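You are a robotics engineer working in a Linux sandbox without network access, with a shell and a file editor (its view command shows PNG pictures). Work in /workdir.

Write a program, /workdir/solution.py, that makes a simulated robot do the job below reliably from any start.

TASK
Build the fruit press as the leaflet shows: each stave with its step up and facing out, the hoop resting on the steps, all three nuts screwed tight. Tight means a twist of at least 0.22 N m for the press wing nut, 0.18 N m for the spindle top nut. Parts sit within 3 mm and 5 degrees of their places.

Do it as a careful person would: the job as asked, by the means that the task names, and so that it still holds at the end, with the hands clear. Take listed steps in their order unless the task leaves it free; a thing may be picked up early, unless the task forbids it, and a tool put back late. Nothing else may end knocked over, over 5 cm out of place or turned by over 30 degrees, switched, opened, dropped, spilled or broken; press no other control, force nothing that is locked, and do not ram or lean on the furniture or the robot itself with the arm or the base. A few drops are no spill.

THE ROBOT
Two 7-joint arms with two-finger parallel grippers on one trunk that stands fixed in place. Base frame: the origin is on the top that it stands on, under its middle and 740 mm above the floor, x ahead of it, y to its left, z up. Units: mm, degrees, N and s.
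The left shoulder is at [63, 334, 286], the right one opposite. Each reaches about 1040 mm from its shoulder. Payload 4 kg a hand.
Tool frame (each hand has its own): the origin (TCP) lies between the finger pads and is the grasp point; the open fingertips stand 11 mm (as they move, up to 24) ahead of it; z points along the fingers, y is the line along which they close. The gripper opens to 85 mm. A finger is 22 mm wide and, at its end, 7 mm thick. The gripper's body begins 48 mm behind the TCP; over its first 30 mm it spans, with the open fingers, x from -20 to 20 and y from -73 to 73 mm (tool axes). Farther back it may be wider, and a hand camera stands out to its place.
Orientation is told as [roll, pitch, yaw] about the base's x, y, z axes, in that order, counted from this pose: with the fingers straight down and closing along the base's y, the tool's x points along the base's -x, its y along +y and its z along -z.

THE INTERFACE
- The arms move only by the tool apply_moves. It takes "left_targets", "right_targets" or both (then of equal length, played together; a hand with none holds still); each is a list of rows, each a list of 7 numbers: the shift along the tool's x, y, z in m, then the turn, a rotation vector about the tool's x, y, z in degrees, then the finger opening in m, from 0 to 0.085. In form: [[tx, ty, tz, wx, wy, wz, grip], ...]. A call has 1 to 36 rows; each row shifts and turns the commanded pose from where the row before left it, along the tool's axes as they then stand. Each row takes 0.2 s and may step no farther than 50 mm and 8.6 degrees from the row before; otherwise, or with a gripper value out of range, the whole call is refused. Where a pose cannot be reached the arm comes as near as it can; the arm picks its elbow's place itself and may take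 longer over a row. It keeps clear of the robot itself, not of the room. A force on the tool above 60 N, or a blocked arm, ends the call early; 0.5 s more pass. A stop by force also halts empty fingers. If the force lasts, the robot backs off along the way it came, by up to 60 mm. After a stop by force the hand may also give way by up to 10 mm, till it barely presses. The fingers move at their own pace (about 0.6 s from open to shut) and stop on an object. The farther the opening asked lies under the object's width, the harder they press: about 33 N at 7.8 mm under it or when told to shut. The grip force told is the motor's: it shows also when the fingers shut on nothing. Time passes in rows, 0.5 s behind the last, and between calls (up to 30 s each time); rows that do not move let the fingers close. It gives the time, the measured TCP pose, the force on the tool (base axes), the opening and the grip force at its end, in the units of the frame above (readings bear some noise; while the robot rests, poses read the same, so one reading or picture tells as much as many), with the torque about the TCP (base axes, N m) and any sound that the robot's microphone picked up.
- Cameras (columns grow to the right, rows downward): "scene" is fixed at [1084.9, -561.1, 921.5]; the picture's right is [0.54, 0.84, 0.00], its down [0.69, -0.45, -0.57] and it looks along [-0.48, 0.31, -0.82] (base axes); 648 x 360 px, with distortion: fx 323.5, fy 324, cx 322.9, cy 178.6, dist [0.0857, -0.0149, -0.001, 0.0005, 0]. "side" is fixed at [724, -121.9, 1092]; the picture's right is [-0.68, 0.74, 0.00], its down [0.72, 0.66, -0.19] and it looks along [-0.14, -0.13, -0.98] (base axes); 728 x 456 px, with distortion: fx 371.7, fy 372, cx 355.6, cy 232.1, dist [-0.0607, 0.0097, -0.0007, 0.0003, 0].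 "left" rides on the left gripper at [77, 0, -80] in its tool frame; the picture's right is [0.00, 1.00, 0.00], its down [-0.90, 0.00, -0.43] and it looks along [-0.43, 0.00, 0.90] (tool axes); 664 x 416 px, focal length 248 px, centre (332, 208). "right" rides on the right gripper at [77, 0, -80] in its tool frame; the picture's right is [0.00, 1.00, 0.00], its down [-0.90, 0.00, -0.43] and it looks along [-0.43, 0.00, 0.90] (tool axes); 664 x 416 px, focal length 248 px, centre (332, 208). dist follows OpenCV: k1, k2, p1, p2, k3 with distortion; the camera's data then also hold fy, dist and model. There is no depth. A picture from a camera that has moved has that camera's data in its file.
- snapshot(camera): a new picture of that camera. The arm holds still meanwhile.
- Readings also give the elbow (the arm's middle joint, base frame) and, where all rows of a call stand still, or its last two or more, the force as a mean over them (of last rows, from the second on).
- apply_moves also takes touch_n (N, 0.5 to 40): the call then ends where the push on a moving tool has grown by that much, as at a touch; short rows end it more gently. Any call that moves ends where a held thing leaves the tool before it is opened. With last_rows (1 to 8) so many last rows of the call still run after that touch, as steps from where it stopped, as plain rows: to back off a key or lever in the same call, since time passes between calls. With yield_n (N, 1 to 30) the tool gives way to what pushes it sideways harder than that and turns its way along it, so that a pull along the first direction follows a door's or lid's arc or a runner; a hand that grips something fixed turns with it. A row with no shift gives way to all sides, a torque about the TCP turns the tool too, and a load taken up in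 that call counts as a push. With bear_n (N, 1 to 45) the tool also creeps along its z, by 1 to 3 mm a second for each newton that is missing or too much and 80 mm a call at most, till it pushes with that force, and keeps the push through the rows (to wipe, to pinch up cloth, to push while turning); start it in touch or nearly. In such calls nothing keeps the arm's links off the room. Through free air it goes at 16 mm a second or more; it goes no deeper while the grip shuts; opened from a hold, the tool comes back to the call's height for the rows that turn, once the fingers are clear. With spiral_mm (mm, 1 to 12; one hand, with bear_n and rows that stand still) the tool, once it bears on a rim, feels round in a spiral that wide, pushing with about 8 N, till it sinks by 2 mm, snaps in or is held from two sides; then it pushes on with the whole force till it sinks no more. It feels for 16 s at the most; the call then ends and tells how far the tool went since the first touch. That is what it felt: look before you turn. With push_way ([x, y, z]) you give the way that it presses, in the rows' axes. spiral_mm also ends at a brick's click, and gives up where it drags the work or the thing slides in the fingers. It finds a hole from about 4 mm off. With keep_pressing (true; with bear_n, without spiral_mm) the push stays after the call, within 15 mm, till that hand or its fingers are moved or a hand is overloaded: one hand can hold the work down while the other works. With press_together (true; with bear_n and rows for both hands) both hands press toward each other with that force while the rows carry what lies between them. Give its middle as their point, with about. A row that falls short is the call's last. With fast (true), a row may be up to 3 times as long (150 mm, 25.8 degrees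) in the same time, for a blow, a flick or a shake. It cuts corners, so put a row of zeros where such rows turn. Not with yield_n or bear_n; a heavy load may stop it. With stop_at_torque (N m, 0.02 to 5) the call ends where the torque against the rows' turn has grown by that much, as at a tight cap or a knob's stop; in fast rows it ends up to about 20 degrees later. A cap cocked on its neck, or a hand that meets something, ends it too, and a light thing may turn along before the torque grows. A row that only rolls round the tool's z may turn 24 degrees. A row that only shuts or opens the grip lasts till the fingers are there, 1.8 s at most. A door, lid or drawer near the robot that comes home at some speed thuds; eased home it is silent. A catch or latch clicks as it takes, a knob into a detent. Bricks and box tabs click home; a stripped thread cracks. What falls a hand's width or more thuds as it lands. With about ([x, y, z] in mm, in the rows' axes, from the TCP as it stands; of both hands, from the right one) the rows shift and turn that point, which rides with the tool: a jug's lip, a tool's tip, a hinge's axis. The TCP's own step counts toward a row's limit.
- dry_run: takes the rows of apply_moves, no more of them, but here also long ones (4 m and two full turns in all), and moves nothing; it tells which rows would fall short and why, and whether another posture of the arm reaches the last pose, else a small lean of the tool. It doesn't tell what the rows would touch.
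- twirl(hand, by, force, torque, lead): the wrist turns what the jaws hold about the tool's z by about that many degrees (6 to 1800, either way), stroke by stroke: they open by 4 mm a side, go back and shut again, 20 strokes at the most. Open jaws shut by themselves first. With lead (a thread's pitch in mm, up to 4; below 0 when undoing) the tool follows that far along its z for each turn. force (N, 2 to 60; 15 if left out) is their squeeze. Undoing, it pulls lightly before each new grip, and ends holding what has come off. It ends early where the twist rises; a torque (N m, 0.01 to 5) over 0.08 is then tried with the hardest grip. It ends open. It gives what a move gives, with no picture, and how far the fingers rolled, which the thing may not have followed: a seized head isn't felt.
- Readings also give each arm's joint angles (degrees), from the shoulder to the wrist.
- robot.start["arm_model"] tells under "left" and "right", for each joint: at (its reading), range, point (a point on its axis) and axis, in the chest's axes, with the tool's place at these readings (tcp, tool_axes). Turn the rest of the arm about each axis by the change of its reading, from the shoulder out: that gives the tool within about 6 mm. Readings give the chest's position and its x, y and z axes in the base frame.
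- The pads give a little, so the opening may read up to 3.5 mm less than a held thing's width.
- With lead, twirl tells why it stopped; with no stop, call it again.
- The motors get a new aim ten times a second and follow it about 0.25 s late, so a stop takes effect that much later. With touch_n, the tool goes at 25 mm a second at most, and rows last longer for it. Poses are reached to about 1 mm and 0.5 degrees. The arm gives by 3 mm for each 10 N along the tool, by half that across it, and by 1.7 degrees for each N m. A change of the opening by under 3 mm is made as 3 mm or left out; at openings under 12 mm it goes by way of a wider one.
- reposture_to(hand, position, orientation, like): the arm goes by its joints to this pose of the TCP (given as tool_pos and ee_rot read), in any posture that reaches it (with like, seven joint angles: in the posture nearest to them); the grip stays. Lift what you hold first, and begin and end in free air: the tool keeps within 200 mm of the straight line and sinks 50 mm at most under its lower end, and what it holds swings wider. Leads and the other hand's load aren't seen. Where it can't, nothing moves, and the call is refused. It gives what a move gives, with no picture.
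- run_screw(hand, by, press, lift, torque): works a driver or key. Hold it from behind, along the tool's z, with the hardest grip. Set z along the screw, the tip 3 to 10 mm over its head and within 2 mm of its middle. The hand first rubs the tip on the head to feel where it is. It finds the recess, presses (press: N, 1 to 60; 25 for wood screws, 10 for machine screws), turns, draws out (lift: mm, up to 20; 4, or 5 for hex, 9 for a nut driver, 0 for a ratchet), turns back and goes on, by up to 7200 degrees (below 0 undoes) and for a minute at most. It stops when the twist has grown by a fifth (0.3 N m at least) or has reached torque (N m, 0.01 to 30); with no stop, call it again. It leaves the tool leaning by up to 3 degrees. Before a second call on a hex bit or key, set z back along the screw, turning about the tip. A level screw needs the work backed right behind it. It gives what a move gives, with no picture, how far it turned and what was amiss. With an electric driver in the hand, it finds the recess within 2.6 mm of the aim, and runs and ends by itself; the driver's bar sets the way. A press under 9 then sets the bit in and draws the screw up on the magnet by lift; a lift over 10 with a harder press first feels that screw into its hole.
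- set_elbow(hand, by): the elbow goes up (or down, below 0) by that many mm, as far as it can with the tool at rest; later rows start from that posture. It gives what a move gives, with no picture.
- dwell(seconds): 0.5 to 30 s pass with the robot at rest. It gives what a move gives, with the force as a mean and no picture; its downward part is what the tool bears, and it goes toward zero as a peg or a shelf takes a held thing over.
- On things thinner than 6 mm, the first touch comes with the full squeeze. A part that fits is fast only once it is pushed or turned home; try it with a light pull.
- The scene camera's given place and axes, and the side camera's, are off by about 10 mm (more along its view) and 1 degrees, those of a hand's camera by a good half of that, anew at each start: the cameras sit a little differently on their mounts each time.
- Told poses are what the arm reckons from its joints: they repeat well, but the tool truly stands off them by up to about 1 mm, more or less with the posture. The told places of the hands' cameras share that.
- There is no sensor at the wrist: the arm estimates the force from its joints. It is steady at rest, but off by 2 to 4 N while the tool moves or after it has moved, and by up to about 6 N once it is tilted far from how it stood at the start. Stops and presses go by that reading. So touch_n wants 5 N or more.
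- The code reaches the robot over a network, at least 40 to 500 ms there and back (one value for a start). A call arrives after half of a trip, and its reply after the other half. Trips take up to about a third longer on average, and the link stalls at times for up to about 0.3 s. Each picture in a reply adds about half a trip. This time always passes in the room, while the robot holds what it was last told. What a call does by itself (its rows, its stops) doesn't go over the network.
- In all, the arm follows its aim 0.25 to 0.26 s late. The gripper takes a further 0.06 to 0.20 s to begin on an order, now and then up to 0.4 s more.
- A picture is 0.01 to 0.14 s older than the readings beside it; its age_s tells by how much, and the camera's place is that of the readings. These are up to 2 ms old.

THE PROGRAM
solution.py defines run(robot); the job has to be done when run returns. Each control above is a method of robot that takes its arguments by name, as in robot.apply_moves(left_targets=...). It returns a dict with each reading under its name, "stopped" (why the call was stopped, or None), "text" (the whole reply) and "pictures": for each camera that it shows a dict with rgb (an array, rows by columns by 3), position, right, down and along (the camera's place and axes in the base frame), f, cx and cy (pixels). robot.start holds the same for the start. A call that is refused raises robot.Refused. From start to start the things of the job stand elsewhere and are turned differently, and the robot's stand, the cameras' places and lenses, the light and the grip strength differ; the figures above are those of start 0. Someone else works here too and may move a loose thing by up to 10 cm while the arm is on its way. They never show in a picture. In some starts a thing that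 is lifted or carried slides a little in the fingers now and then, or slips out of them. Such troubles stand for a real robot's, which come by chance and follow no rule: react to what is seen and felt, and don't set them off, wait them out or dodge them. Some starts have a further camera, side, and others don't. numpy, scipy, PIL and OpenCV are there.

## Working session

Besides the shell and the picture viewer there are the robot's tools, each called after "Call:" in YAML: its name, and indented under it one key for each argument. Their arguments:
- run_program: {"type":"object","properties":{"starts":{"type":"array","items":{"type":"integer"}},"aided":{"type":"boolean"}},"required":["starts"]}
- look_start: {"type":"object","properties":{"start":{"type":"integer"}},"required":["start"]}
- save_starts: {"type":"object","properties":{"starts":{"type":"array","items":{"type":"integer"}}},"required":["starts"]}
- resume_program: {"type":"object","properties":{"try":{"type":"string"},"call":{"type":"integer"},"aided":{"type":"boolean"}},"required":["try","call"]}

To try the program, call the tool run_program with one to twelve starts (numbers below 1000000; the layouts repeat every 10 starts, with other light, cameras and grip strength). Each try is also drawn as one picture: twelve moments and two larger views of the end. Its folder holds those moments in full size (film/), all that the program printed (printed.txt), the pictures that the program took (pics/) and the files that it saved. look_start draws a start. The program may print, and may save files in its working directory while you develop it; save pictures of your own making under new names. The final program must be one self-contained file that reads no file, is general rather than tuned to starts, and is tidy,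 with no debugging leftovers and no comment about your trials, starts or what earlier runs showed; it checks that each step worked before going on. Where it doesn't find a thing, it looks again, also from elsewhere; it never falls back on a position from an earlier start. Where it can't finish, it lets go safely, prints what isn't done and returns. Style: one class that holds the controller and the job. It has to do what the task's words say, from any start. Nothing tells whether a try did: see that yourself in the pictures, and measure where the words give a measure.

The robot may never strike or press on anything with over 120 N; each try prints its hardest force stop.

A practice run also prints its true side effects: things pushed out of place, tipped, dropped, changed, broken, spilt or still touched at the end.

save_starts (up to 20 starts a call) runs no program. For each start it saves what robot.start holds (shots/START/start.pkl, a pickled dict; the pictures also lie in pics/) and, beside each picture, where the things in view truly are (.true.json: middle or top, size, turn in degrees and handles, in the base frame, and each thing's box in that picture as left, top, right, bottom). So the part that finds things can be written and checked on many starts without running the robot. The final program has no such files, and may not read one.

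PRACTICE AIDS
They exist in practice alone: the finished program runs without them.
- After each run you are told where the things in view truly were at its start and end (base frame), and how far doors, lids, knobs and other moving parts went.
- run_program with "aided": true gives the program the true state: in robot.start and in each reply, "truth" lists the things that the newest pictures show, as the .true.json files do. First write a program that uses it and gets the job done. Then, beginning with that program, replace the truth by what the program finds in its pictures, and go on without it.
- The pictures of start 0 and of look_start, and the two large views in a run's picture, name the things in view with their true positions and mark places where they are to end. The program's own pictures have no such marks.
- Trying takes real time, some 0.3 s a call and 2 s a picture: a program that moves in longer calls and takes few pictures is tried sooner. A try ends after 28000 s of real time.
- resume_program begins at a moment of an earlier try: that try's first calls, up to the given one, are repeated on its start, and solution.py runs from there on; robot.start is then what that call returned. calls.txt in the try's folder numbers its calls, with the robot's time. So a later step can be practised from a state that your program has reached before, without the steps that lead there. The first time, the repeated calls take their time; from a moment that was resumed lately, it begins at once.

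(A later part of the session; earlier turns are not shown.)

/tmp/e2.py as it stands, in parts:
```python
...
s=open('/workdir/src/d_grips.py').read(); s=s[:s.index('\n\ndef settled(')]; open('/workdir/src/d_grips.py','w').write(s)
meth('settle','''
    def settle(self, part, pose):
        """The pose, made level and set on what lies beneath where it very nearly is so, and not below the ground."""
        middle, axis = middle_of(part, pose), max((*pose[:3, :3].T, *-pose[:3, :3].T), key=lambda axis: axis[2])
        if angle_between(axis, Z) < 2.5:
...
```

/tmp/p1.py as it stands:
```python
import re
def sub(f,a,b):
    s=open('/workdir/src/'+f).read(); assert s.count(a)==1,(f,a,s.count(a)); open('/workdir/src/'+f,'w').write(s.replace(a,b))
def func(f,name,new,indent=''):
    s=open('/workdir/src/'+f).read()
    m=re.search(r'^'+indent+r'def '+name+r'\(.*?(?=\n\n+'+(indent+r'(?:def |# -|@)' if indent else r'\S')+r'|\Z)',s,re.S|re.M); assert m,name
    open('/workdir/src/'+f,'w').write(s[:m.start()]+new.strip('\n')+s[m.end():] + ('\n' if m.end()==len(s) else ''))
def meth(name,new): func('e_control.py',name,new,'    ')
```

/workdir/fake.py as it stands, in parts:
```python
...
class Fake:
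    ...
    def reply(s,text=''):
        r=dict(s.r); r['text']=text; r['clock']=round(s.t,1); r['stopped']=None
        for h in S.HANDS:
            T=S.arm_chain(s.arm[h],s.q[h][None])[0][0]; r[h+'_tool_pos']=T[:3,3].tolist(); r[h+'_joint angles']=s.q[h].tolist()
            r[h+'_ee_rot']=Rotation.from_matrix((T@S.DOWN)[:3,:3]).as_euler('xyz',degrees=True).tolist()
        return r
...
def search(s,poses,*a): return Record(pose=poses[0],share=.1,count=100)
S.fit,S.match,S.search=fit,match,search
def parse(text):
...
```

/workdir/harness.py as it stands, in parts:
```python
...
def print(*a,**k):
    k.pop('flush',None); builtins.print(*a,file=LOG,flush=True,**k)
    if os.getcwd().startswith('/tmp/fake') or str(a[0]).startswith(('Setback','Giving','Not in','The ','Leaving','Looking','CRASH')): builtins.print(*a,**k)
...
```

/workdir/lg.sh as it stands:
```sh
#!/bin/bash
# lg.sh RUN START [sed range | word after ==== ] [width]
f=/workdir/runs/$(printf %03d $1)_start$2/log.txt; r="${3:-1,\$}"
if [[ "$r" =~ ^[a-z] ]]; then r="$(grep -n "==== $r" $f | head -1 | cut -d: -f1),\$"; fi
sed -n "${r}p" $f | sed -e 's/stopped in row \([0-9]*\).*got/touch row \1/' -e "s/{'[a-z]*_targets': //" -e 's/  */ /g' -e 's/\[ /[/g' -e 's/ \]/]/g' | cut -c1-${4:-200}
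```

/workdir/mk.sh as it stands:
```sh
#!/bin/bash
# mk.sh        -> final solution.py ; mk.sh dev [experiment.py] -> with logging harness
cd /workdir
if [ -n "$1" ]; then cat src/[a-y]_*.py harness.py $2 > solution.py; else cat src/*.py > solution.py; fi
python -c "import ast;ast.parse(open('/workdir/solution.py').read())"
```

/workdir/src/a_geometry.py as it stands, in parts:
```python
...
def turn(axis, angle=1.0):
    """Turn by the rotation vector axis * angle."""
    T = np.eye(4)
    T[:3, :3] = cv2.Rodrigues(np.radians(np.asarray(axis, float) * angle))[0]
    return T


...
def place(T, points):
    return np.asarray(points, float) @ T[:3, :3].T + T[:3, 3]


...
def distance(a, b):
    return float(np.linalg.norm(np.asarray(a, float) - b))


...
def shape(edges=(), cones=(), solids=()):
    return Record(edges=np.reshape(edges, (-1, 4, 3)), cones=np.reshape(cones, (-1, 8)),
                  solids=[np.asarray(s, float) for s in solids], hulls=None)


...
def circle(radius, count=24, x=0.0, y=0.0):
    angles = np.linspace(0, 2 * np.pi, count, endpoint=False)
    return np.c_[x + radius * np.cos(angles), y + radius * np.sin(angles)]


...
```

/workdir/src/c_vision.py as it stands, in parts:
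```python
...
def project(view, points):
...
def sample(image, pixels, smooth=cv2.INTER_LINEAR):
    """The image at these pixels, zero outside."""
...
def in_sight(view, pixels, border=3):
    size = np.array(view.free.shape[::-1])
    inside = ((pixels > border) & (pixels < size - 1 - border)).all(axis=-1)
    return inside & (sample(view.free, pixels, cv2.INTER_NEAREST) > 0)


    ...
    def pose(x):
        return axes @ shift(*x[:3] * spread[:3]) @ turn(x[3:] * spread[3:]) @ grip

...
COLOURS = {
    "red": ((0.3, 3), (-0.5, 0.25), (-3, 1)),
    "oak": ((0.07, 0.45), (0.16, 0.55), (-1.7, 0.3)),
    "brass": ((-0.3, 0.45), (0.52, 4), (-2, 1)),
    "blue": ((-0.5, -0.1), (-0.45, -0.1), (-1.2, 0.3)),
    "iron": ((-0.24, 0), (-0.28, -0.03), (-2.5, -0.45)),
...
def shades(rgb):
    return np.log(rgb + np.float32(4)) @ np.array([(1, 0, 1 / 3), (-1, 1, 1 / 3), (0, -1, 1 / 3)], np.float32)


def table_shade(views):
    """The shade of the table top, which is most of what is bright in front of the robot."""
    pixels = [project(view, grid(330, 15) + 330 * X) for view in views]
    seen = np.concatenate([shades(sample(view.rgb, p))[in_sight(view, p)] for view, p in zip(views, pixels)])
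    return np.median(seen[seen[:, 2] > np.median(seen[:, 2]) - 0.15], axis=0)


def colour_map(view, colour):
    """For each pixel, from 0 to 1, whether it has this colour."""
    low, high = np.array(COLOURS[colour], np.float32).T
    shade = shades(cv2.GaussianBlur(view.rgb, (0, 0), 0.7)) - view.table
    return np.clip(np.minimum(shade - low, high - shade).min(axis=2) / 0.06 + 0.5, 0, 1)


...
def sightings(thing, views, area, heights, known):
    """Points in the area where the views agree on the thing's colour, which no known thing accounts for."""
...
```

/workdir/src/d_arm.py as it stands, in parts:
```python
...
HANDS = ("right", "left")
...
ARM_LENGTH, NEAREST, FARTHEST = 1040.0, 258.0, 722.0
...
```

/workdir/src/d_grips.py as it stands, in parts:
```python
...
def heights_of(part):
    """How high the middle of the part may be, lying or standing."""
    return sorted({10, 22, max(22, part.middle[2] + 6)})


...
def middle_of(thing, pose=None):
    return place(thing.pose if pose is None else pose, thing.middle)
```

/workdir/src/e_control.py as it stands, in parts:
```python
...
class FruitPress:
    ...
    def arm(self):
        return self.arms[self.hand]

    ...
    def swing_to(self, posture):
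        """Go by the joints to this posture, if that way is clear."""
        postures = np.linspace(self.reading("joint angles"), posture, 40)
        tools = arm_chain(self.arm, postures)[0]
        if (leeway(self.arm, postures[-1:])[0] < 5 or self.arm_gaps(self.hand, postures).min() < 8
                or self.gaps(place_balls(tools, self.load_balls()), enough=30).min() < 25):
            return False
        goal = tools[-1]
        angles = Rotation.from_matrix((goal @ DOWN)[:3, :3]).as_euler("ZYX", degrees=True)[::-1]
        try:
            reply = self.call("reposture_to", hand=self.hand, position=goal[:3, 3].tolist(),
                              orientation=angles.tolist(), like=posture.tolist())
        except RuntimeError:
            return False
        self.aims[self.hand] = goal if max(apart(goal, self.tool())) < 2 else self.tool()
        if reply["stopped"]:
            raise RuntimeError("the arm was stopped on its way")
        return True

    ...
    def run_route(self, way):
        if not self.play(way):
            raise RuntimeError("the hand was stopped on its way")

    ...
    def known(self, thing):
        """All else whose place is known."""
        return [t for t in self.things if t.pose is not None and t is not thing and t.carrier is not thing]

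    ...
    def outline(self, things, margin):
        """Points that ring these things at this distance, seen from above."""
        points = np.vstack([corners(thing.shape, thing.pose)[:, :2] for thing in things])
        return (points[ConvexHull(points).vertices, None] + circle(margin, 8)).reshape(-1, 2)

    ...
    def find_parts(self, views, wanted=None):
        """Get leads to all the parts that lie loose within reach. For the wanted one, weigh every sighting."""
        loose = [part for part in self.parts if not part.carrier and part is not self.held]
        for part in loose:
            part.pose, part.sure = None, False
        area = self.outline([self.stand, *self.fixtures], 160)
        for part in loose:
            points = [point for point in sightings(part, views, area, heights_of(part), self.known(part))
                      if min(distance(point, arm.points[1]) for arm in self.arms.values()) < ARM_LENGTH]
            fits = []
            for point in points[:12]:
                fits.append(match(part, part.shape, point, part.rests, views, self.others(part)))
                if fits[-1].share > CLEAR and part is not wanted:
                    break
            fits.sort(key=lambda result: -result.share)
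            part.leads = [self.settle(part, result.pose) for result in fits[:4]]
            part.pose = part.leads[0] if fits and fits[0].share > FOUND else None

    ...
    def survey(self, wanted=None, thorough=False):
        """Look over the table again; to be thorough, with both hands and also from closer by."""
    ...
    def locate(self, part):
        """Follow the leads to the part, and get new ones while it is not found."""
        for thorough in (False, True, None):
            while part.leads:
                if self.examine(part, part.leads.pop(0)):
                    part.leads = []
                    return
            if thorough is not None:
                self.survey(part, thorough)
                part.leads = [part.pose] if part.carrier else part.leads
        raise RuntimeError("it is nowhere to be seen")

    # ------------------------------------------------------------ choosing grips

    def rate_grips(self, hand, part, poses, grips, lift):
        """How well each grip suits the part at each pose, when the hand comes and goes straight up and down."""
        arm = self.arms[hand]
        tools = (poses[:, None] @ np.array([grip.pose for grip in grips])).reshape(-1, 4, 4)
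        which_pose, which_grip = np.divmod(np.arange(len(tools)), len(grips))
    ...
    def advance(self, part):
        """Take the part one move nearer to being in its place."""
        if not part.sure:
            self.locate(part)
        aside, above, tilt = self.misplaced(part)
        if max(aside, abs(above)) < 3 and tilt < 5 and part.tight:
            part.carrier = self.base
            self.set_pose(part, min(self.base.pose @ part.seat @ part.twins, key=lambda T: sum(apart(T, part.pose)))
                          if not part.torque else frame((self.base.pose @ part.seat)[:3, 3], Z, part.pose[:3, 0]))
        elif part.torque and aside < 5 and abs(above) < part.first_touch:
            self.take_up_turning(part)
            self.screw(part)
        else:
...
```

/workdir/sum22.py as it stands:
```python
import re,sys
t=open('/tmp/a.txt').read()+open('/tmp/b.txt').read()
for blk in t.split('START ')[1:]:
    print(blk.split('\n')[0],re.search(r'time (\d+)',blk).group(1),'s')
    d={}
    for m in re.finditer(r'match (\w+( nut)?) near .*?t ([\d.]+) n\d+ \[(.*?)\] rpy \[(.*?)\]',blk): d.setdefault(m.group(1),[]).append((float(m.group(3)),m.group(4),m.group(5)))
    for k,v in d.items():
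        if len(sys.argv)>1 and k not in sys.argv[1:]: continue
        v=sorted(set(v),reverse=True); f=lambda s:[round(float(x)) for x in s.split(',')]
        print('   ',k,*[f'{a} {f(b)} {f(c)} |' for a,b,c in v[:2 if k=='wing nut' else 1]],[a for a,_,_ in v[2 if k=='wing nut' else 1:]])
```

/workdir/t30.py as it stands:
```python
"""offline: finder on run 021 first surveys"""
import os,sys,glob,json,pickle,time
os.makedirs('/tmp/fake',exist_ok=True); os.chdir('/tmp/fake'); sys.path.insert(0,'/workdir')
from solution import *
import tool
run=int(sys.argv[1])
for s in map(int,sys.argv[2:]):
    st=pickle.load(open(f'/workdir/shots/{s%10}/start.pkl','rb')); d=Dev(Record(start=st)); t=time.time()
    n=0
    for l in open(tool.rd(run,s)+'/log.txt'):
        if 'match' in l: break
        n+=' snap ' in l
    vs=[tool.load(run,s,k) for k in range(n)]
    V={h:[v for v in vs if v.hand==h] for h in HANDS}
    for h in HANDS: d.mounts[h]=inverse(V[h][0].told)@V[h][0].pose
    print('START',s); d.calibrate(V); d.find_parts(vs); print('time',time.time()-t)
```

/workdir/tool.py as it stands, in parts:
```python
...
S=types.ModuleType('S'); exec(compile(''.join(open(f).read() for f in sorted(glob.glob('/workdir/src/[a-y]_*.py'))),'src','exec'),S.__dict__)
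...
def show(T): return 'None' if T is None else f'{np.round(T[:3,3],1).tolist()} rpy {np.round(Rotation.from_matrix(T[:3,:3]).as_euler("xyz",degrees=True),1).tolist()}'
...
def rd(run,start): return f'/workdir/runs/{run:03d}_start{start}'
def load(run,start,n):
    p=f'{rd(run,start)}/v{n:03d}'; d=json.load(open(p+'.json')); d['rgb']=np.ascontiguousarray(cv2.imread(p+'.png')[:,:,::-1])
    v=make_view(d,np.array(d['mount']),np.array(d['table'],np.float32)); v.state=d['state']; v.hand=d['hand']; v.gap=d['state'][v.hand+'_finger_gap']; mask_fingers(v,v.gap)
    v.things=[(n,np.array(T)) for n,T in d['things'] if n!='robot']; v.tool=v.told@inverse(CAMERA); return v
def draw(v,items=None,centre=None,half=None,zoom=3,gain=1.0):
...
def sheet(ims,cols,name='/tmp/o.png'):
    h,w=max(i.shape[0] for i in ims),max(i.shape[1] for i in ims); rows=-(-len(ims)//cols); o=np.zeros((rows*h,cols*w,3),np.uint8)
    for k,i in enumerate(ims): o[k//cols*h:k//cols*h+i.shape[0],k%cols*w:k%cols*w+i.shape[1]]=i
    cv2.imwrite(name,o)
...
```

```bash
cd /workdir; ./lg.sh 22 51 858,884 230; echo; ./lg.sh 22 52 837,848 230; grep -h "^Setback\|^Looking\|^Leaving" runs/022_start5*/log.txt | sort | uniq -c | sort -rn
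```

```text
PLAN wing nut left final False score -11.6 w42 grip [0.0, 19.6, 19.0] rpy [0.0, 80.0, 90.0] tilt 19->62 to [381.1, 55.4, 2.7] rpy [18.0, 0.0, 90.0] 27.5s
#409 t887.7 l travel.set_fingers 1 at [269. -171.4 95.6] [14.8 -13.4 156.] F [0. 1. 1.9] Tz 0.22 gap 56.4 0.1 J [66 46 17 83 -36 62 -11]
#410 t889.0 l approach.travel 3 at [278.1 -182.9 97.1] [16.1 -9.9 177.7] F [0.4 0.4 1.6] Tz 0.06 gap 56.4 0.0 J [70 42 20 92 -43 49 -25]
#411 snap v123
 approach wing nut 0.64 n444 by [-0.0, 0.1, -0.1] [-0.0, 0.5, 0.2]
 refit wing nut 0.68 n148 by [0.4, 0.4, 0.0] [0.1, -0.0, -0.3]
#412 t892.2 l fetch.grasp 4 10 at [279.3 -183. 41.7] [16. -9.8 177.1] F [1.4 1.3 1.] Tz 0.2 gap 56.0 0.0 J [68 48 18 93 -47 43 -19]
#413 t893.2 l squeeze.set_fingers 1 at [279.1 -183.3 41.9] [16.1 -9.8 177.1] F [0.8 0.8 0.9] Tz 0.25 gap 42.0 33.0 J [68 47 18 93 -47 43 -19]
#414 t894.2 l advance.fetch 2 at [278.8 -182.9 72.3] [16. -9.8 177.1] F [0.5 2.2 1.4] Tz 0.18 gap 42.0 33.4 J [69 44 19 93 -45 46 -22]
#415 snap v124
 check_hold wing nut 0.62 n139 by [-0.0, -0.2, 0.0] [0.1, 0.1, 0.2]
#416 t896.3 l travel.withdraw 2 at [278.7 -182.5 150.] [15.9 -9.8 177.] F [0.4 2.3 0.4] Tz 0.16 gap 42.0 32.5 J [72 38 24 89 -40 56 -29]
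#417 t898.3 l travel.withdraw 3 at [278. -182.8 250.6] [16. -9.9 177.1] F [1.5 2.1 0.9] Tz 0.24 gap 42.0 33.2 J [73 32 26 80 -34 69 -38]
#418 t900.2 l travel.withdraw 3 at [279.4 -182.6 339.8] [16. -9.8 177.1] F [-0.4 1.9 -1.7] Tz 0.26 gap 42.0 33.5 J [73 29 28 67 -32 83 -44]
#419 t902.2 l travel.withdraw 3 at [278.5 -182.5 419.9] [16. -9.9 177.] F [-0.8 1.7 0.8] Tz 0.22 gap 42.0 33.4 J [70 29 28 52 -32 96 -50]
#420 t908.4 l withdraw.swing_to at [387.2 565.1 400.3] [0. 0. -144.9] F [1.9 0.7 -0.2] Tz 0.17 gap 42.0 32.6 J [-35 12 2 76 0 92 1]
#421 t909.9 l withdraw.swing_to at [387.5 564.9 400.1] [0. 0. -145.] F [1.9 0.9 -0.1] Tz 0.16 gap 42.0 33.6 J [-34 12 2 76 0 92 1]
Setback with the wing nut: found no clear way for the hand.
#422 t911.6 l recover.rise 2 at [387.5 564.8 429.9] [0. -0.1 -145.] F [-0.5 2.5 0.3] Tz 0.16 gap 42.0 33.3 J [-34 13 2 70 0 98 1]
#423 t917.3 l set_down.travel 21 at [279.4 -183.3 72.7] [15.8 -9.7 177.1] F [-0.8 1.3 1.8] Tz 0.25 gap 42.0 33.6 J [42 47 -26 91 3 37 -60]
#424 snap v125
 check_hold wing nut 0.63 n138 by [0.0, 0.2, -0.1] [0.3, -0.1, 0.1]
 refit rack 0.26 n425 by [0.4, 1.1, 0.0] [0.0, 0.0, 0.1]
#425 t919.7 l recover.set_down 2 6 at [279.8 -183. 41.7] [16.5 -9.8 177.] F [-0.2 0. 3.5] Tz 0.28 gap 42.0 33.7 J [42 50 -26 92 4 32 -59]
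#426 t921.7 l let_go.set_fingers 1 at [279.5 -181.8 38.8] [16.5 -9.8 177.] F [0.8 1.5 0.8] Tz 0.22 gap 56.4 0.1 J [42 50 -26 93 4 32 -59]
#427 t922.8 l let_go.rise 2 at [278.8 -182.1 79.2] [16.5 -9.8 177.] F [0.4 -0.2 0.5] Tz 0.18 gap 56.4 0.0 J [41 46 -27 92 4 37 -60]
#428 t924.9 l peek.travel 5 at [237.9 -168.2 85.6] [-0.1 11.6 150.] F [1.6 2. 1.6] Tz 0.13 gap 56.4 0.0 J [67 40 -12 96 26 39 -66]

PLAN wing nut left final False score -28.8 w11 grip [0.0, 28.1, 5.5] rpy [-90.0, 0.0, 0.0] tilt 19->0 to [204.2, -238.7, 26.3] rpy [90.0, 0.0, 91.7] 38.1s
#421 t1046.9 r change_to.travel 13 at [386.7 -565.3 399.8] [0.2 0. 144.9] F [-1.5 -0.8 -1.4] Tz 0.01 gap 84.7 0.0 J [-11 13 33 76 -7 93 8]
#422 t1049.2 r change_to.swing_to at [388.1 -564.6 399.8] [-0.2 0. 145.] F [-1.2 -1. 0.1] Tz -0.15 gap 84.7 0.0 J [-34 12 3 76 -1 92 1]
#423 t1050.7 l travel.set_fingers 1 at [387.7 565.3 400.1] [0.1 0.2 -145.] F [0.1 4.2 -1.5] Tz 0.21 gap 20.7 0.0 J [-34 12 2 76 0 92 1]
#424 t1059.1 l travel.swing_to at [122.8 -186.7 340.] [-0.8 19.5 -35.5] F [3.1 2.8 -1.1] Tz 0.39 gap 20.7 0.0 J [74 42 -3 42 -12 110 136]
#425 t1060.6 l travel.swing_to at [122.9 -186.6 340.1] [-0.8 19.5 -35.5] F [3.1 2.9 -1.2] Tz 0.39 gap 20.7 0.1 J [74 42 -4 42 -12 110 136]
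#426 t1062.2 l travel.swing_to at [122.9 -186.6 340.] [-0.8 19.5 -35.5] F [3.1 3. -1.] Tz 0.4 gap 20.7 0.1 J [74 42 -4 42 -12 110 136]
#427 t1063.8 l travel.swing_to at [122.9 -186.6 340.] [-0.8 19.5 -35.5] F [3. 2.9 -1.2] Tz 0.4 gap 20.7 0.1 J [74 42 -4 42 -12 110 136]
#428 t1065.4 l travel.swing_to at [122.9 -186.6 340.] [-0.8 19.5 -35.5] F [3.1 2.9 -1.1] Tz 0.39 gap 20.7 0.0 J [74 42 -4 42 -12 110 136]
#429 t1067.0 l travel.swing_to at [122.9 -186.6 340.] [-0.8 19.5 -35.5] F [3.2 2.9 -1.1] Tz 0.39 gap 20.7 0.2 J [74 42 -4 42 -12 110 136]
Setback with the wing nut: found no clear way for the hand.
PLAN wing nut left final PUSH score -0.9 w0 grip [20.1, 26.7, -0.8] rpy [-124.5, 28.0, -37.2] tilt 48->48 to [106.3, -243.6, 16.6] rpy [89.1, 19.4, -35.4] 12.0s
     23 Setback with the top nut: no grip brings it to its place.
     21 Setback with the wing nut: no grip brings it to its place.
     11 Setback with the top nut: the fingers did not get hold of it.
     11 Setback with the top nut: it is not where it was seen.
     10 Setback with the wing nut: the fingers did not get hold of it.
      3 Setback with the wing nut: the hand was stopped on its way.
      3 Setback with the wing nut: found no clear way for the hand.
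      3 Setback with the top nut: the hand was stopped on its way.
      2 Setback with the wing nut: it did not come up with the hand.
      2 Setback with the hoop: the hand was stopped on its way.
      2 Looking from elsewhere: found no clear way for the hand.
      1 Setback with the wing nut: it slipped out of the fingers.
      1 Setback with the top nut: it leans otherwise than it seemed to.
      1 Setback with the stave: the hand was stopped on its way.
      1 Setback with the stave: it slipped out of the fingers.
      1 Setback with the ring: the arm was stopped on its way.
      1 Setback with the plunger: the hand was stopped on its way.
      1 Setback with the hoop: it slipped out of the fingers.
      1 Setback with the bar: found no clear way for the hand.
```

```bash
cd /workdir; for s in 50 51 52 53 54 55 56 57 58 59; do grep -B2 "stopped on its way" runs/022_start$s/log.txt | grep -v "^--" | sed -e 's/  */ /g' | cut -c1-210 | sed "s/^/$s /"; done
```

```text
51 #262 t544.9 r set_down.travel 20 at [476.2 57.6 136.7] [ -1.6 -40.2 -59.1] F [0.7 1. 0.4] Tz -0.11 gap 15.3 0.0 J [57 60 -9 54 40 92 49] 
51  >> ['heard: thud', 'stopped in row 20 (right hand): the held thing left the tool; the commanded pose is now the measured one']
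51 Setback with the plunger: the hand was stopped on its way.
53 #389 t863.1 l approach.travel 7 at [ 115.2 -213. 246.9] [ 0. 1.9 -3.4] F [-0.4 -0.2 0.5] Tz 0.25 gap 56.4 0.1 J [ 82 35 -1 68 -1 77 100] 
53  >> ['left hand out of reach, approached as far as the arm can: row 3 (row 3: the arm would meet the other arm; short by 19.0 mm and 0.0 degrees)']
53 Setback with the wing nut: the hand was stopped on its way.
54 #188 t377.7 r fit_in.travel 36 at [ 351.8 -190.6 278.2] [ 0. 0.2 -41.7] F [ 0.5 0.7 -1.9] Tz 0.03 gap 0.0 20.7 J [-23 9 -55 106 8 69 104] 
54  >> ['heard: thud', 'stopped in row 10 (right hand): the held thing left the tool; the commanded pose is now the measured one']
54 Setback with the stave: the hand was stopped on its way.
55 #686 t1909.9 l set_down.travel 13 at [314.2 -69.6 121.3] [ -4.1 12.4 -153.1] F [ 0.3 0.1 -1.3] Tz -0.01 gap 0.0 21.2 J [ 53 39 -20 92 28 60 -113] 
55  >> ['stopped in row 8 (left hand): the held thing left the tool; the commanded pose is now the measured one']
55 Setback with the top nut: the hand was stopped on its way.
55 #707 t1990.0 l set_down.travel 21 at [340.1 -47.1 126.9] [-0.1 0.1 60.5] F [ 0.4 -0.2 -1.2] Tz -0.03 gap 0.0 20.6 J [62 33 13 98 -9 50 75] 
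55  >> ['stopped in row 10 (left hand): the held thing left the tool; the commanded pose is now the measured one']
55 Setback with the top nut: the hand was stopped on its way.
56 #294 t644.3 r fit_in.travel 10 at [319.1 153. 261.6] [ 1.5 -10.3 -108.4] F [-0.9 -0.1 0. ] Tz 0.09 gap 0.0 18.5 J [ 59 44 -10 51 9 96 5] 
56  >> ['stopped in row 10 (right hand): the held thing left the tool; the commanded pose is now the measured one']
56 Setback with the hoop: the hand was stopped on its way.
56 #400 t902.8 l set_down.travel 17 at [287. -14. 119.9] [ 3.9 15.1 46. ] F [-1.1 1. -0.7] Tz -0.01 gap 6.0 0.2 J [ 49 30 5 108 -24 49 107] 
56  >> ['stopped in row 4 (left hand): the held thing left the tool; the commanded pose is now the measured one']
56 Setback with the wing nut: the hand was stopped on its way.
58 #41 t124.7 r travel.swing_to at [ 859.8 -191.8 127.9] [ 0.2 -34.2 38. ] F [ 1.3 2.3 -3.5] Tz -0.26 gap 13.7 0.1 J [ -2 62 -12 48 -14 43 -135] 
58  >> ['stopped (right hand): the held thing left the tool; the commanded pose is now the measured one']
58 Setback with the ring: the arm was stopped on its way.
58 #445 t1168.1 l set_down.travel 36 at [ 381.3 -183. 134.9] [-14. 7.2 93.3] F [ 1.6 -2.7 -0.9] Tz 0.16 gap 0.0 32.5 J [ 48 44 -26 82 37 51 -2] 
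58  >> ['stopped in row 14 (left hand): the held thing left the tool; the commanded pose is now the measured one']
58 Setback with the wing nut: the hand was stopped on its way.
59 #220 t507.9 l fit_in.travel 33 at [669. 182.1 223.9] [ 0.6 0.7 -90.1] F [ 0.5 1.3 -0.4] Tz -0.03 gap 0.0 21.1 J [ 31 52 49 50 -36 89 -86] 
59  >> ['stopped in row 4 (left hand): the held thing left the tool; the commanded pose is now the measured one']
59 Setback with the hoop: the hand was stopped on its way.
59 #647 t1684.0 l set_down.travel 9 at [ 292.8 -135. 66.7] [ 0.4 -0.3 -135.6] F [-0.8 0.7 -1.2] Tz -0.01 gap 0.0 23.7 J [ 69 44 10 90 -10 47 -100] 
59  >> ['stopped in row 5 (left hand): the held thing left the tool; the commanded pose is now the measured one']
59 Setback with the top nut: the hand was stopped on its way.
```

```bash
cd /workdir; export OMP_NUM_THREADS=1; cat > /tmp/e3.py <<'EOF'
exec(open('/tmp/p1.py').read())
sub('e_control.py','''        raise RuntimeError("it is nowhere to be seen")
''','''        raise RuntimeError("it is nowhere to be seen")

    def doubt(self, part):
        """After several tries in vain, see first whether the part is not rather somewhere else."""
        here, part.tries = part.pose, part.tries + 1
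        self.survey(part, True)
        part.leads = [lead for lead in part.leads if distance(lead[:3, 3], here[:3, 3]) > 30] + [here]
''')
sub('e_control.py','''        if not part.sure:
            self.locate(part)
''','''        if part.tries % 5 == 4 and part.pose is not None and not part.carrier:
            self.doubt(part)
        if not part.sure:
            self.locate(part)
''')
sub('e_control.py','''            raise RuntimeError("the hand was stopped on its way")''','''            raise RuntimeError(f"the hand was stopped on its way ({self.readings['stopped'] or 'out of reach'})")''')
sub('e_control.py','''            raise RuntimeError("the arm was stopped on its way")''','''            raise RuntimeError(f"the arm was stopped on its way ({reply['stopped']})")''')
EOF
python /tmp/e3.py; ./mk.sh dev; (python t30.py 22 55 52 50 53 57 > /tmp/a.txt 2>&1 & python t30.py 22 59 51 54 56 58 > /tmp/b.txt 2>&1; wait); python sum22.py "top nut" "wing nut" bar
```

```text
55 33 s
    wing nut 0.59 [138, -341, 17] [92, -18, 79] | 0.3 [111, -254, -3] [87, -2, 62] | []
    bar 0.73 [321, -396, 14] [91, 0, 158] | []
    top nut 0.56 [937, -378, -3] [11, -20, -2] | []
52 38 s
    wing nut 0.67 [403, -334, 16] [91, 1, -106] | 0.66 [144, -275, 14] [86, 0, -50] | []
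    bar 0.7 [259, -349, 8] [0, -1, 36] | []
    top nut 0.47 [-168, -31, 7] [87, 0, -175] | [0.39, 0.31, 0.3, 0.24, 0.22, 0.2, 0.19, 0.14, 0.13]
50 29 s
    wing nut 0.64 [475, -357, 8] [90, -1, -138] | 0.44 [176, -368, 7] [90, -17, -21] | []
    bar 0.7 [265, -334, 17] [1, 0, 0] | []
    top nut 0.58 [981, -358, 8] [52, -4, -90] | []
53 30 s
    wing nut 0.56 [367, -343, 9] [0, -2, -4] | 0.41 [118, -230, 5] [82, 15, 153] | []
    bar 0.78 [257, -334, 18] [0, 0, 175] | []
    top nut 0.54 [956, -148, 9] [-5, -24, 0] | []
57 27 s
    wing nut 0.61 [129, -254, 8] [88, 3, -77] | 0.57 [298, -363, 7] [84, 16, -58] | []
    bar 0.72 [267, -320, 18] [-1, 0, -1] | []
    top nut 0.59 [856, -346, 6] [-11, -20, 2] | []
59 33 s
    wing nut 0.7 [212, -187, 16] [93, 0, 63] | 0.52 [355, -117, 7] [-2, 0, 46] | [0.39, 0.16]
    bar 0.73 [297, -216, 6] [2, 0, 56] | []
    top nut 0.61 [738, 192, 13] [91, 0, 39] | [0.17]
51 32 s
    wing nut 0.59 [205, -236, 13] [91, 2, -168] | 0.58 [351, -392, 5] [90, 18, -151] | []
    bar 0.7 [198, -352, 6] [0, 0, 171] | []
    top nut 0.51 [977, -360, 3] [-5, -15, 1] | []Traceback (most recent call last):
  File "/workdir/sum22.py", line 4, in <module>
    print(blk.split('\n')[0],re.search(r'time (\d+)',blk).group(1),'s')
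                             ^^^^^^^^^^^^^^^^^^^^^^^^^^^^^^^^^^
AttributeError: 'NoneType' object has no attribute 'group'
```

```bash
cd /workdir; tail -30 /tmp/b.txt | cut -c1-200; grep -A30 "START 52" /tmp/a.txt | grep "top nut" | cut -c1-200; grep -A40 "START 52" /tmp/a.txt | grep "match top" | cut -c1-200
```

```text
      match rack near [285, -235, 8] 45t 0.50 n7854 [267.3, -226.1, 0.0] rpy [0.0, 0.0, 1.8] 4.3s
      match mat near [825, -208, 8] 36t 0.53 n1129 [844.3, -221.5, 0.0] rpy [0.0, 0.0, 2.2] 0.9s
      match leaflet near [768, -181, 132] 60t 0.18 n519 [815.3, -140.5, 0.0] rpy [0.0, 0.0, -19.4] 1.9s
      match leaflet near [258, -271, 132] 60t 0.14 n538 [196.9, -364.2, 0.0] rpy [0.0, 0.0, 5.0] 3.4s
      refit base 0.51 n4278 by [-0.0, -0.0, 0.0] [0.0, 0.0, -0.0]
      refit rack 0.50 n7892 by [-0.0, 0.0, 0.0] [0.0, 0.0, -0.0]
      refit base 0.54 n4280 by [0.2, 0.1, 0.0] [0.0, 0.0, 0.1]
      refit rack 0.52 n7884 by [0.1, 0.2, 0.0] [0.0, 0.0, -0.0]
      refit base 0.58 n4280 by [0.1, 0.0, 0.0] [0.0, 0.0, 0.0]
      refit rack 0.55 n7888 by [0.2, 0.1, 0.0] [0.0, 0.0, 0.0]
      refit base 0.58 n4278 by [0.1, -0.0, 0.0] [0.0, 0.0, 0.0]
      refit rack 0.55 n7890 by [0.0, 0.1, 0.0] [0.0, 0.0, -0.0]
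Traceback (most recent call last):
  File "/workdir/t30.py", line 16, in <module>
    print('START',s); d.calibrate(V); d.find_parts(vs); print('time',time.time()-t)
                                      ~~~~~~~~~~~~^^^^
  File "/workdir/solution.py", line 2181, in find_parts
    super().find_parts(views,*a); print('WORLD',*[f'\n   {t.name} {show(t.pose)}' for t in self.things[1:] if t.name!='stave'])
    ~~~~~~~~~~~~~~~~~~^^^^^^^^^^
  File "/workdir/solution.py", line 1486, in find_parts
    area = self.outline([self.stand, *self.fixtures], 160)
  File "/workdir/solution.py", line 1377, in outline
    points = np.vstack([corners(thing.shape, thing.pose)[:, :2] for thing in things])
                        ~~~~~~~^^^^^^^^^^^^^^^^^^^^^^^^^
  File "/workdir/solution.py", line 181, in corners
    return place(T, np.concatenate(s.solids))
  File "/workdir/solution.py", line 52, in place
    return np.asarray(points, float) @ T[:3, :3].T + T[:3, 3]
                                       ~^^^^^^^^
TypeError: 'NoneType' object is not subscriptable
      match top nut near [991, -216, 10] 19t 0.39 n694 [989.7, -216.8, -4.3] rpy [-4.8, 2.3, -0.1] 0.6s
      match top nut near [360, -222, 22] 19t 0.19 n723 [366.9, -239.3, 16.8] rpy [-13.5, 0.6, -0.0] 1.1s
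      match top nut near [-135, -390, 22] 19t 0.14 n259 [-129.7, -422.3, 43.2] rpy [112.0, -2.1, -152.7] 0.4s
      match top nut near [-184, -75, 10] 19t 0.22 n112 [-184.7, -68.8, 10.8] rpy [93.0, 0.0, 179.0] 0.3s
      match top nut near [-16, 519, 22] 19t 0.31 n73 [-11.3, 506.9, 6.5] rpy [81.5, -0.4, -24.9] 0.1s
      match top nut near [-179, 29, 10] 19t 0.20 n103 [-171.4, 11.5, -3.1] rpy [104.4, -0.6, 165.1] 0.2s
      match top nut near [311, -227, 22] 19t 0.24 n654 [315.8, -248.8, 30.6] rpy [83.8, 0.3, -176.9] 1.0s
      match top nut near [910, -151, 22] 19t 0.30 n198 [915.3, -153.3, 9.2] rpy [99.8, -0.1, 100.9] 0.4s
      match top nut near [208, -232, 22] 19t 0.13 n301 [207.7, -255.3, 32.8] rpy [86.6, -0.1, -117.4] 0.8s
      match top nut near [991, -216, 10] 19t 0.39 n694 [989.7, -216.8, -4.3] rpy [-4.8, 2.3, -0.1] 0.6s
      match top nut near [360, -222, 22] 19t 0.19 n723 [366.9, -239.3, 16.8] rpy [-13.5, 0.6, -0.0] 1.1s
      match top nut near [-135, -390, 22] 19t 0.14 n259 [-129.7, -422.3, 43.2] rpy [112.0, -2.1, -152.7] 0.4s
      match top nut near [-184, -75, 10] 19t 0.22 n112 [-184.7, -68.8, 10.8] rpy [93.0, 0.0, 179.0] 0.3s
      match top nut near [-16, 519, 22] 19t 0.31 n73 [-11.3, 506.9, 6.5] rpy [81.5, -0.4, -24.9] 0.1s
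      match top nut near [-179, 29, 10] 19t 0.20 n103 [-171.4, 11.5, -3.1] rpy [104.4, -0.6, 165.1] 0.2s
      match top nut near [311, -227, 22] 19t 0.24 n654 [315.8, -248.8, 30.6] rpy [83.8, 0.3, -176.9] 1.0s
      match top nut near [910, -151, 22] 19t 0.30 n198 [915.3, -153.3, 9.2] rpy [99.8, -0.1, 100.9] 0.4s
      match top nut near [208, -232, 22] 19t 0.13 n301 [207.7, -255.3, 32.8] rpy [86.6, -0.1, -117.4] 0.8s
      match top nut near [-162, -31, 22] 19t 0.47 n103 [-168.3, -30.7, 7.0] rpy [87.0, 0.0, -175.0] 0.2s
```

```bash
cd /workdir; export OMP_NUM_THREADS=1; cat > /tmp/e4.py <<'EOF'
exec(open('/tmp/p1.py').read())
sub('e_control.py','''            points = [point for point in sightings(part, views, area, heights_of(part), self.known(part))
                      if min(distance(point, arm.points[1]) for arm in self.arms.values()) < ARM_LENGTH]
''','''            points = [point for point in sightings(part, views, area, heights_of(part), self.known(part))
                      if any(distance(point, s) < ARM_LENGTH and point[0] > s[0] - 120 for s in shoulders)]
''')
sub('e_control.py','''        area = self.outline([self.stand, *self.fixtures], 160)
''','''        area, shoulders = self.outline([self.stand, *self.fixtures], 160), [arm.points[1] for arm in self.arms.values()]
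''')
sub('e_control.py','fits.sort(key=lambda result: -result.share)','fits.sort(key=lambda result: 2 / np.sqrt(result.count + 1) - result.share)')
EOF
python /tmp/e4.py; ./mk.sh dev; (timeout 550 python fake.py 6 > /tmp/a.txt 2>&1 & timeout 550 python t30.py 22 56 58 52 > /tmp/b.txt 2>&1; wait); grep -v "^#\|^   " /tmp/a.txt | tail -8 | cut -c1-200; grep -A9 "^WORLD" /tmp/b.txt | grep "nut\|bar"
```

```text
  File "/workdir/solution.py", line 1587, in locate
  File "/workdir/solution.py", line 2179, in examine
  File "/workdir/solution.py", line 1576, in examine
  File "/workdir/solution.py", line 1563, in recognise
  File "/workdir/solution.py", line 701, in weighed
  File "/workdir/solution.py", line 685, in tint
  File "/workdir/solution.py", line 626, in colour_map
TypeError: unsupported operand type(s) for -: 'float' and 'NoneType'
```

```bash
cd /workdir; export OMP_NUM_THREADS=1; tail -5 /tmp/b.txt | cut -c1-200; sed -i 's/^S.fit,S.match,S.search=fit,match,search/S.fit,S.match,S.search=fit,match,search; S.weighed=lambda p,r,*a: r/' fake.py; timeout 550 python fake.py 6 > /tmp/a.txt 2>&1;  grep -v "^#\|^   " /tmp/a.txt | tail -8 | cut -c1-200
```

```text
    return place(T, np.concatenate(s.solids))
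  File "/workdir/solution.py", line 52, in place
    return np.asarray(points, float) @ T[:3, :3].T + T[:3, 3]
                                       ~^^^^^^^^
TypeError: 'NoneType' object is not subscriptable
EXAMINED bar True [428.5, -48.7, -0.0] rpy [0.0, 0.0, -120.0]
PLAN bar right final True score 2.5 w27.6 grip [0.0, 0.0, 25.9] rpy [0.0, 0.0, 0.0] tilt 0->0 to [368.5, 131.3, 230.5] rpy [0.0, 0.0, -138.0] 0.3s
LOWERED bar True calls 1 [-0.0, -0.0, -2.0] [0.0, -0.0, -0.0]
==== top nut: call 479, t894.1, real 99 s, cpu 99 s, 300 MB
EXAMINED top nut True [664.4, 303.2, 8.0] rpy [0.0, 0.0, 0.0]
PLAN top nut left final True score -0.3 w27 grip [0.0, 0.0, 29.0] rpy [0.0, 0.0, 0.0] tilt 0->0 to [368.5, 131.3, 242.5] rpy [0.0, 0.0, 42.0] 3.4s
EXAMINED top nut True [368.5, 131.3, 242.5] rpy [0.0, 0.0, -28.0]
The press is built and its three nuts are tight.
```

```bash
cd /workdir; for r in 021_start4 022_start5; do for s in 0 1 2 3 4 5 6 7 8 9; do echo "$r$s: $(sed -n '1,/^WORLD/p' runs/$r$s/log.txt | grep 'match \(base\|rack\|mat\|leaflet\)' | awk '{for(i=1;i<=NF;i++) if($i ~ /t$/ && $i ~ /^[0-9]/){printf "%s:%s ",substr($2,1,2),$(i+1)}}')"; done; done
```

```text
021_start40: ba:0.47 ra:0.12 ra:0.43 ma:0.48 le:0.28 le:0.51 le:0.18 
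021_start41: ba:0.49 ra:0.14 ra:0.53 ra:0.23 ma:0.56 ma:0.26 le:0.70 le:0.20 le:0.22 
021_start42: ba:0.50 ba:0.25 ba:0.13 ra:0.21 ra:0.48 ma:0.54 le:0.59 
021_start43: ba:0.42 ra:0.15 ra:0.37 ma:0.30 le:0.60 le:0.18 le:0.24 
021_start44: ba:0.58 ra:0.17 ra:0.55 ma:0.64 le:0.52 le:0.29 le:0.14 
021_start45: ba:0.50 ra:0.13 ra:0.52 ma:0.60 le:0.52 le:0.17 le:0.23 
021_start46: 
021_start47: ba:0.55 ra:0.16 ra:0.54 ma:0.58 le:0.53 le:0.16 le:0.25 
021_start48: ba:0.57 ba:0.24 ra:0.13 ra:0.55 ra:0.22 ma:0.56 ma:0.29 le:0.53 le:0.15 
021_start49: ba:0.51 ra:0.18 ra:0.52 ma:0.64 le:0.21 le:0.21 le:0.21 le:0.27 
022_start50: ba:0.56 ra:0.17 ra:0.51 ma:0.59 le:0.43 le:0.15 
022_start51: ba:0.46 ra:0.13 ra:0.46 ma:0.43 le:0.58 le:0.15 le:0.15 
022_start52: ba:0.50 ra:0.18 ra:0.46 ma:0.55 le:0.54 le:0.13 le:0.13 
022_start53: ba:0.58 ra:0.20 ra:0.53 ma:0.59 le:0.53 le:0.23 le:0.14 
022_start54: ba:0.53 ra:0.20 ra:0.50 ma:0.52 le:0.20 le:0.45 le:0.15 
022_start55: ba:0.56 ra:0.13 ra:0.51 ma:0.62 le:0.61 le:0.15 
022_start56: ba:0.54 ra:0.18 ra:0.41 ma:0.51 le:0.30 le:0.14 le:0.37 le:0.15 
022_start57: ba:0.44 ra:0.14 ra:0.44 ma:0.52 le:0.44 le:0.15 
022_start58: ba:0.54 ba:0.24 ra:0.17 ra:0.49 ma:0.55 le:0.43 le:0.15 
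022_start59: ba:0.54 ra:0.18 ra:0.51 ma:0.60 le:0.38 le:0.15 
```

```bash
cd /workdir; export OMP_NUM_THREADS=1; cat > t54.py <<'EOF'
from tool import *
np.set_printoptions(precision=2)
for run,ss in ((22,range(50,60)),(21,[40,41,42,43,44,45,47,48,49])):
  for s in ss:
    n=0
    for l in open(rd(run,s)+'/log.txt'):
        if 'match' in l: break
        n+=' snap ' in l
    vs=[load(run,s,k) for k in range(n)]; last=load(run,s,n+8); T=dict(last.things)['leaflet']
    V={h:[v for v in vs if v.hand==h] for h in HANDS}
    pts=place(T@turn(X,-30),[(x,0,z) for x in range(-210,211,10) for z in range(10,300,10)])
    out=[]
    for h in HANDS:
        if not V[h]: continue
        tb=table_shade(V[h]); A=[]; 
        for v in V[h]:
            v.table=tb; px=project(v,pts); k=in_sight(v,px)
            front=(v.pose[:3,3]-T[:3,3])@(T@turn(X,-30))[:3,1]<0
            if k.sum()>100:
                sh=shades(sample(v.rgb,px[k]))-tb; out.append(f"{h[0]}{'F' if front else 'B'}{k.mean():.1f}:{sample(colour_map(v,'white'),px[k]).mean():.2f}{np.median(sh,axis=0).round(2)}")
    print(s,*out[::2])
EOF
python t54.py | cut -c1-260
```

```text
50 rF0.1:0.79[-0.09 -0.12  0.16] rF1.0:0.75[-0.1  -0.12  0.21] lF0.1:0.80[-0.1  -0.13  0.11] lF1.0:0.75[-0.1  -0.13  0.05]
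51 rF0.1:0.24[-0.05 -0.12  0.31] rF0.1:0.16[-0.04 -0.1  -0.14] lF1.0:0.37[-0.06 -0.14  0.17]
52 rF0.1:0.35[-0.05 -0.09  0.26] rF1.0:0.36[-0.06 -0.09  0.2 ] lF0.1:0.39[-0.06 -0.1   0.28]
53 rF1.0:0.56[-0.07 -0.12  0.24] lF0.1:0.53[-0.07 -0.12  0.17]
54 rF0.1:0.17[-0.04 -0.12  0.46] rF0.2:0.13[-0.04 -0.11  0.24] lF1.0:0.60[-0.08 -0.12  0.38]
55 rF0.1:0.51[-0.07 -0.09  0.2 ] rF0.2:0.41[-0.06 -0.08  0.11] lF1.0:0.67[-0.08 -0.11  0.12]Traceback (most recent call last):
  File "/workdir/t54.py", line 9, in <module>
    vs=[load(run,s,k) for k in range(n)]; last=load(run,s,n+8); T=dict(last.things)['leaflet']
                                                                  ~~~~~~~~~~~~~~~~~^^^^^^^^^^^
KeyError: 'leaflet'
```

```bash
cd /workdir; export OMP_NUM_THREADS=1; cat > t55.py <<'EOF'
from tool import *
np.set_printoptions(precision=2)
L=[((-0.25, -0.06), (-0.25, -0.06), (-0.3, 1)),((-0.2, -0.02), (-0.22, -0.05), (-0.3, 1)),((-0.17, -0.01), (-0.2, -0.05), (-0.15, 1)),((-0.17, -0.01), (-0.2, -0.045), (-0.0, 1))]
for run,ss in ((22,range(50,60)),(21,[40,41,42,43,44,45,47,48,49])):
  for s in ss:
    if s%2!=int(sys.argv[1]): continue
    n=0
    for l in open(rd(run,s)+'/log.txt'):
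        if 'match' in l: break
        n+=' snap ' in l
    vs=[load(run,s,k) for k in range(n)]; W=dict(load(run,s,n+25).things); T=W['leaflet']
    for h in HANDS:
        V=[v for v in vs if v.hand==h]
        for v in V: v.table=table_shade(V)
    for k in ('base','rack','mat'): TH[k].pose=W[k]
    th=TH['leaflet']; out=[]
    for lim in L:
        S.COLOURS['white']=lim
        P=sightings(th,vs,circle(650,24,*W['base'][:2,3]),th.middle[2:],[TH[k] for k in ('base','rack','mat')])
        out.append([int(distance(p,middle_of(th,T))) for p in P[:3]])
    pts=place(T@turn(X,-30),[(x,0,z) for x in range(-210,211,10) for z in range(10,300,10)])
    A=np.vstack([shades(sample(v.rgb,project(v,pts)[in_sight(v,project(v,pts))]))-v.table for v in vs if in_sight(v,project(v,pts)).any()])
    print(s,*out,np.median(A,axis=0),flush=True)
EOF
(python t55.py 0 > /tmp/a.txt 2>&1 & python t55.py 1 > /tmp/b.txt 2>&1; wait); cat /tmp/a.txt /tmp/b.txt
```

```text
50 [21, 673, 706] [21, 526, 873] [21, 422, 526] [56, 427, 355] [-0.1  -0.13  0.09]
52 [935, 49, 710] [18, 935, 526] [18, 526, 935] [18, 526, 935] [-0.06 -0.1   0.25]
54 [181, 661, 877] [558, 9, 877] [558, 9, 877] [558, 9, 916] [-0.05 -0.12  0.37]
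56 [82, 941] [82, 928] [82, 915] [82, 928] [-0.06 -0.09  0.26]
58 [25, 611, 526] [21, 526, 864] [21, 526, 447] [10, 526, 447] [-0.09 -0.11  0.28]
40 [897, 48, 262] [48, 897, 526] [48, 526, 910] [48, 493, 356] [-0.05 -0.11  0.25]
42 [12, 855, 525] [12, 909, 413] [12, 413, 525] [12, 357, 413] [-0.12 -0.15  0.28]
44 [929, 211, 75] [75, 557, 889] [75, 557, 903] [93, 540, 876] [-0.06 -0.11  0.25]
48 [62, 746, 527] [41, 527, 865] [62, 527, 838] [62, 354, 469] [-0.08 -0.12  0.18]
51 [945, 186, 729] [13, 581, 932] [603, 62, 932] [128, 581, 729] [-0.05 -0.12  0.14]
53 [936, 38, 753] [5, 576, 739] [31, 576, 909] [5, 561, 897] [-0.07 -0.12  0.19]
55 [18, 895, 721] [48, 921, 547] [84, 547, 921] [84, 547, 868] [-0.08 -0.1   0.15]
57 [26, 912, 724] [26, 541, 912] [17, 541, 429] [17, 541, 429] [-0.09 -0.13  0.19]
59 [72, 905] [71, 918] [71, 918] [71, 918] [-0.05 -0.07  0.29]
41 [93, 920, 727] [115, 541, 920] [541, 115, 932] [115, 541, 946] [-0.08 -0.09  0.24]
43 [33, 870, 753] [33, 897, 596] [33, 560, 884] [70, 464, 560] [-0.08 -0.11  0.09]
45 [35, 720, 579] [545, 35, 854] [545, 35, 881] [545, 35, 842] [-0.08 -0.13  0.46]
47 [100, 898, 723] [122, 898, 540] [58, 540, 723] [58, 540, 410] [-0.07 -0.12  0.21]
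49 [908, 114] [306, 910, 321] [306, 888, 325] [306, 908] [-0.04 -0.11 -0.24]
```

```bash
cd /workdir; export OMP_NUM_THREADS=1; sed -i 's/^L=.*/L=[((-0.2, -0.02), (-0.22, -0.05), (-0.45, 1)),((-0.17, -0.01), (-0.2, -0.06), (-0.5, 1)),((-0.2, -0.025), (-0.22, -0.065), (-0.5, 1))]/' t55.py; (python t55.py 0 > /tmp/a.txt 2>&1 & python t55.py 1 > /tmp/b.txt 2>&1; wait); cat /tmp/a.txt /tmp/b.txt
```

```text
50 [40, 873, 526] [40, 873, 526] [21, 873, 706] [-0.1  -0.13  0.09]
52 [18, 935, 526] [18, 526, 935] [18, 935, 526] [-0.06 -0.1   0.25]
54 [558, 9, 877] [558, 9, 877] [558, 9, 877] [-0.05 -0.12  0.37]
56 [82, 928] [82, 928] [82, 928] [-0.06 -0.09  0.26]
58 [21, 526, 864] [21, 526, 877] [21, 526, 890] [-0.09 -0.11  0.28]
40 [48, 897, 526] [48, 910, 526] [48, 897, 526] [-0.05 -0.11  0.25]
42 [12, 882, 479] [12, 896, 710] [12, 909, 710] [-0.12 -0.15  0.28]
44 [75, 557, 889] [75, 571, 877] [93, 889, 571] [-0.06 -0.11  0.25]
48 [41, 527, 865] [62, 527, 878] [62, 527, 865] [-0.08 -0.12  0.18]
51 [33, 543, 932] [13, 581, 892] [13, 932, 581] [-0.05 -0.12  0.14]
53 [5, 576, 923] [5, 576, 896] [5, 923, 576] [-0.07 -0.12  0.19]
55 [48, 908, 547] [48, 908, 547] [18, 908, 721] [-0.08 -0.1   0.15]
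57 [26, 873, 541] [17, 541, 724] [26, 900, 541] [-0.09 -0.13  0.19]
59 [71, 918] [71, 918] [72, 918] [-0.05 -0.07  0.29]
41 [115, 541, 920] [93, 541, 920] [93, 541, 920] [-0.08 -0.09  0.24]
43 [33, 897, 596] [33, 897, 596] [33, 924, 596] [-0.08 -0.11  0.09]
45 [545, 35, 868] [545, 35, 868] [35, 545, 868] [-0.08 -0.13  0.46]
47 [100, 925, 540] [100, 925, 540] [100, 925, 723] [-0.07 -0.12  0.21]
49 [306, 910, 321] [306, 910, 321] [306, 910, 321] [-0.04 -0.11 -0.24]
```

```bash
cd /workdir; export OMP_NUM_THREADS=1; cat > /tmp/e5.py <<'EOF'
exec(open('/tmp/p1.py').read())
sub('c_vision.py','((-0.25, -0.06), (-0.25, -0.06), (-0.3, 1))','((-0.2, -0.025), (-0.22, -0.065), (-0.5, 1))')
EOF
python /tmp/e5.py; sed -n '1,/^WORLD/p' runs/021_start49/log.txt | grep "match lea"; sed -n '1,/^WORLD/p' runs/022_start59/log.txt | grep "match lea"; cat > /tmp/v.py <<'EOF'
from tool import *
run,s=21,49
n=0
for l in open(rd(run,s)+'/log.txt'):
    if 'match' in l: break
    n+=' snap ' in l
vs=[load(run,s,k) for k in range(n)]; W=dict(load(run,s,n+25).things); T=W['leaflet']; print(n,show(T))
for h in HANDS:
    V=[v for v in vs if v.hand==h]
    for v in V: v.table=table_shade(V)
ims=[]
for v in sorted(vs,key=lambda v:-in_sight(v,project(v,place(T,TH['leaflet'].shape.edges[:,0]))).mean())[:3]:
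    ims+=[draw(v,[(TH['leaflet'].shape,T)],zoom=1),np.uint8(255*np.dstack([colour_map(v,'white')]*3))]
sheet(ims,2)
EOF
PYTHONPATH=/workdir:$PYTHONPATH python /tmp/v.py
```

```text
      match leaflet near [578, 221, 132] 60t 0.21 n417 [627.8, 341.3, 0.0] rpy [0.0, 0.0, 78.0] 6.8s
      match leaflet near [248, -169, 132] 60t 0.21 n504 [82.4, -113.3, 0.0] rpy [0.0, 0.0, -119.8] 13.0s
      match leaflet near [218, -169, 132] 60t 0.21 n355 [166.0, -93.1, 0.0] rpy [0.0, 0.0, 168.3] 7.0s
      match leaflet near [578, 251, 132] 60t 0.27 n266 [696.9, 286.9, 0.0] rpy [0.0, 0.0, 72.5] 2.2s
      match leaflet near [307, 462, 132] 60t 0.38 n493 [467.2, 401.6, 0.0] rpy [0.0, 0.0, 43.2] 14.4s
      match leaflet near [217, -168, 132] 60t 0.15 n557 [56.9, -88.5, 0.0] rpy [0.0, 0.0, -138.2] 31.7s
7 [696.9, 286.9, 0.0] rpy [0.0, 0.0, 72.5]
```

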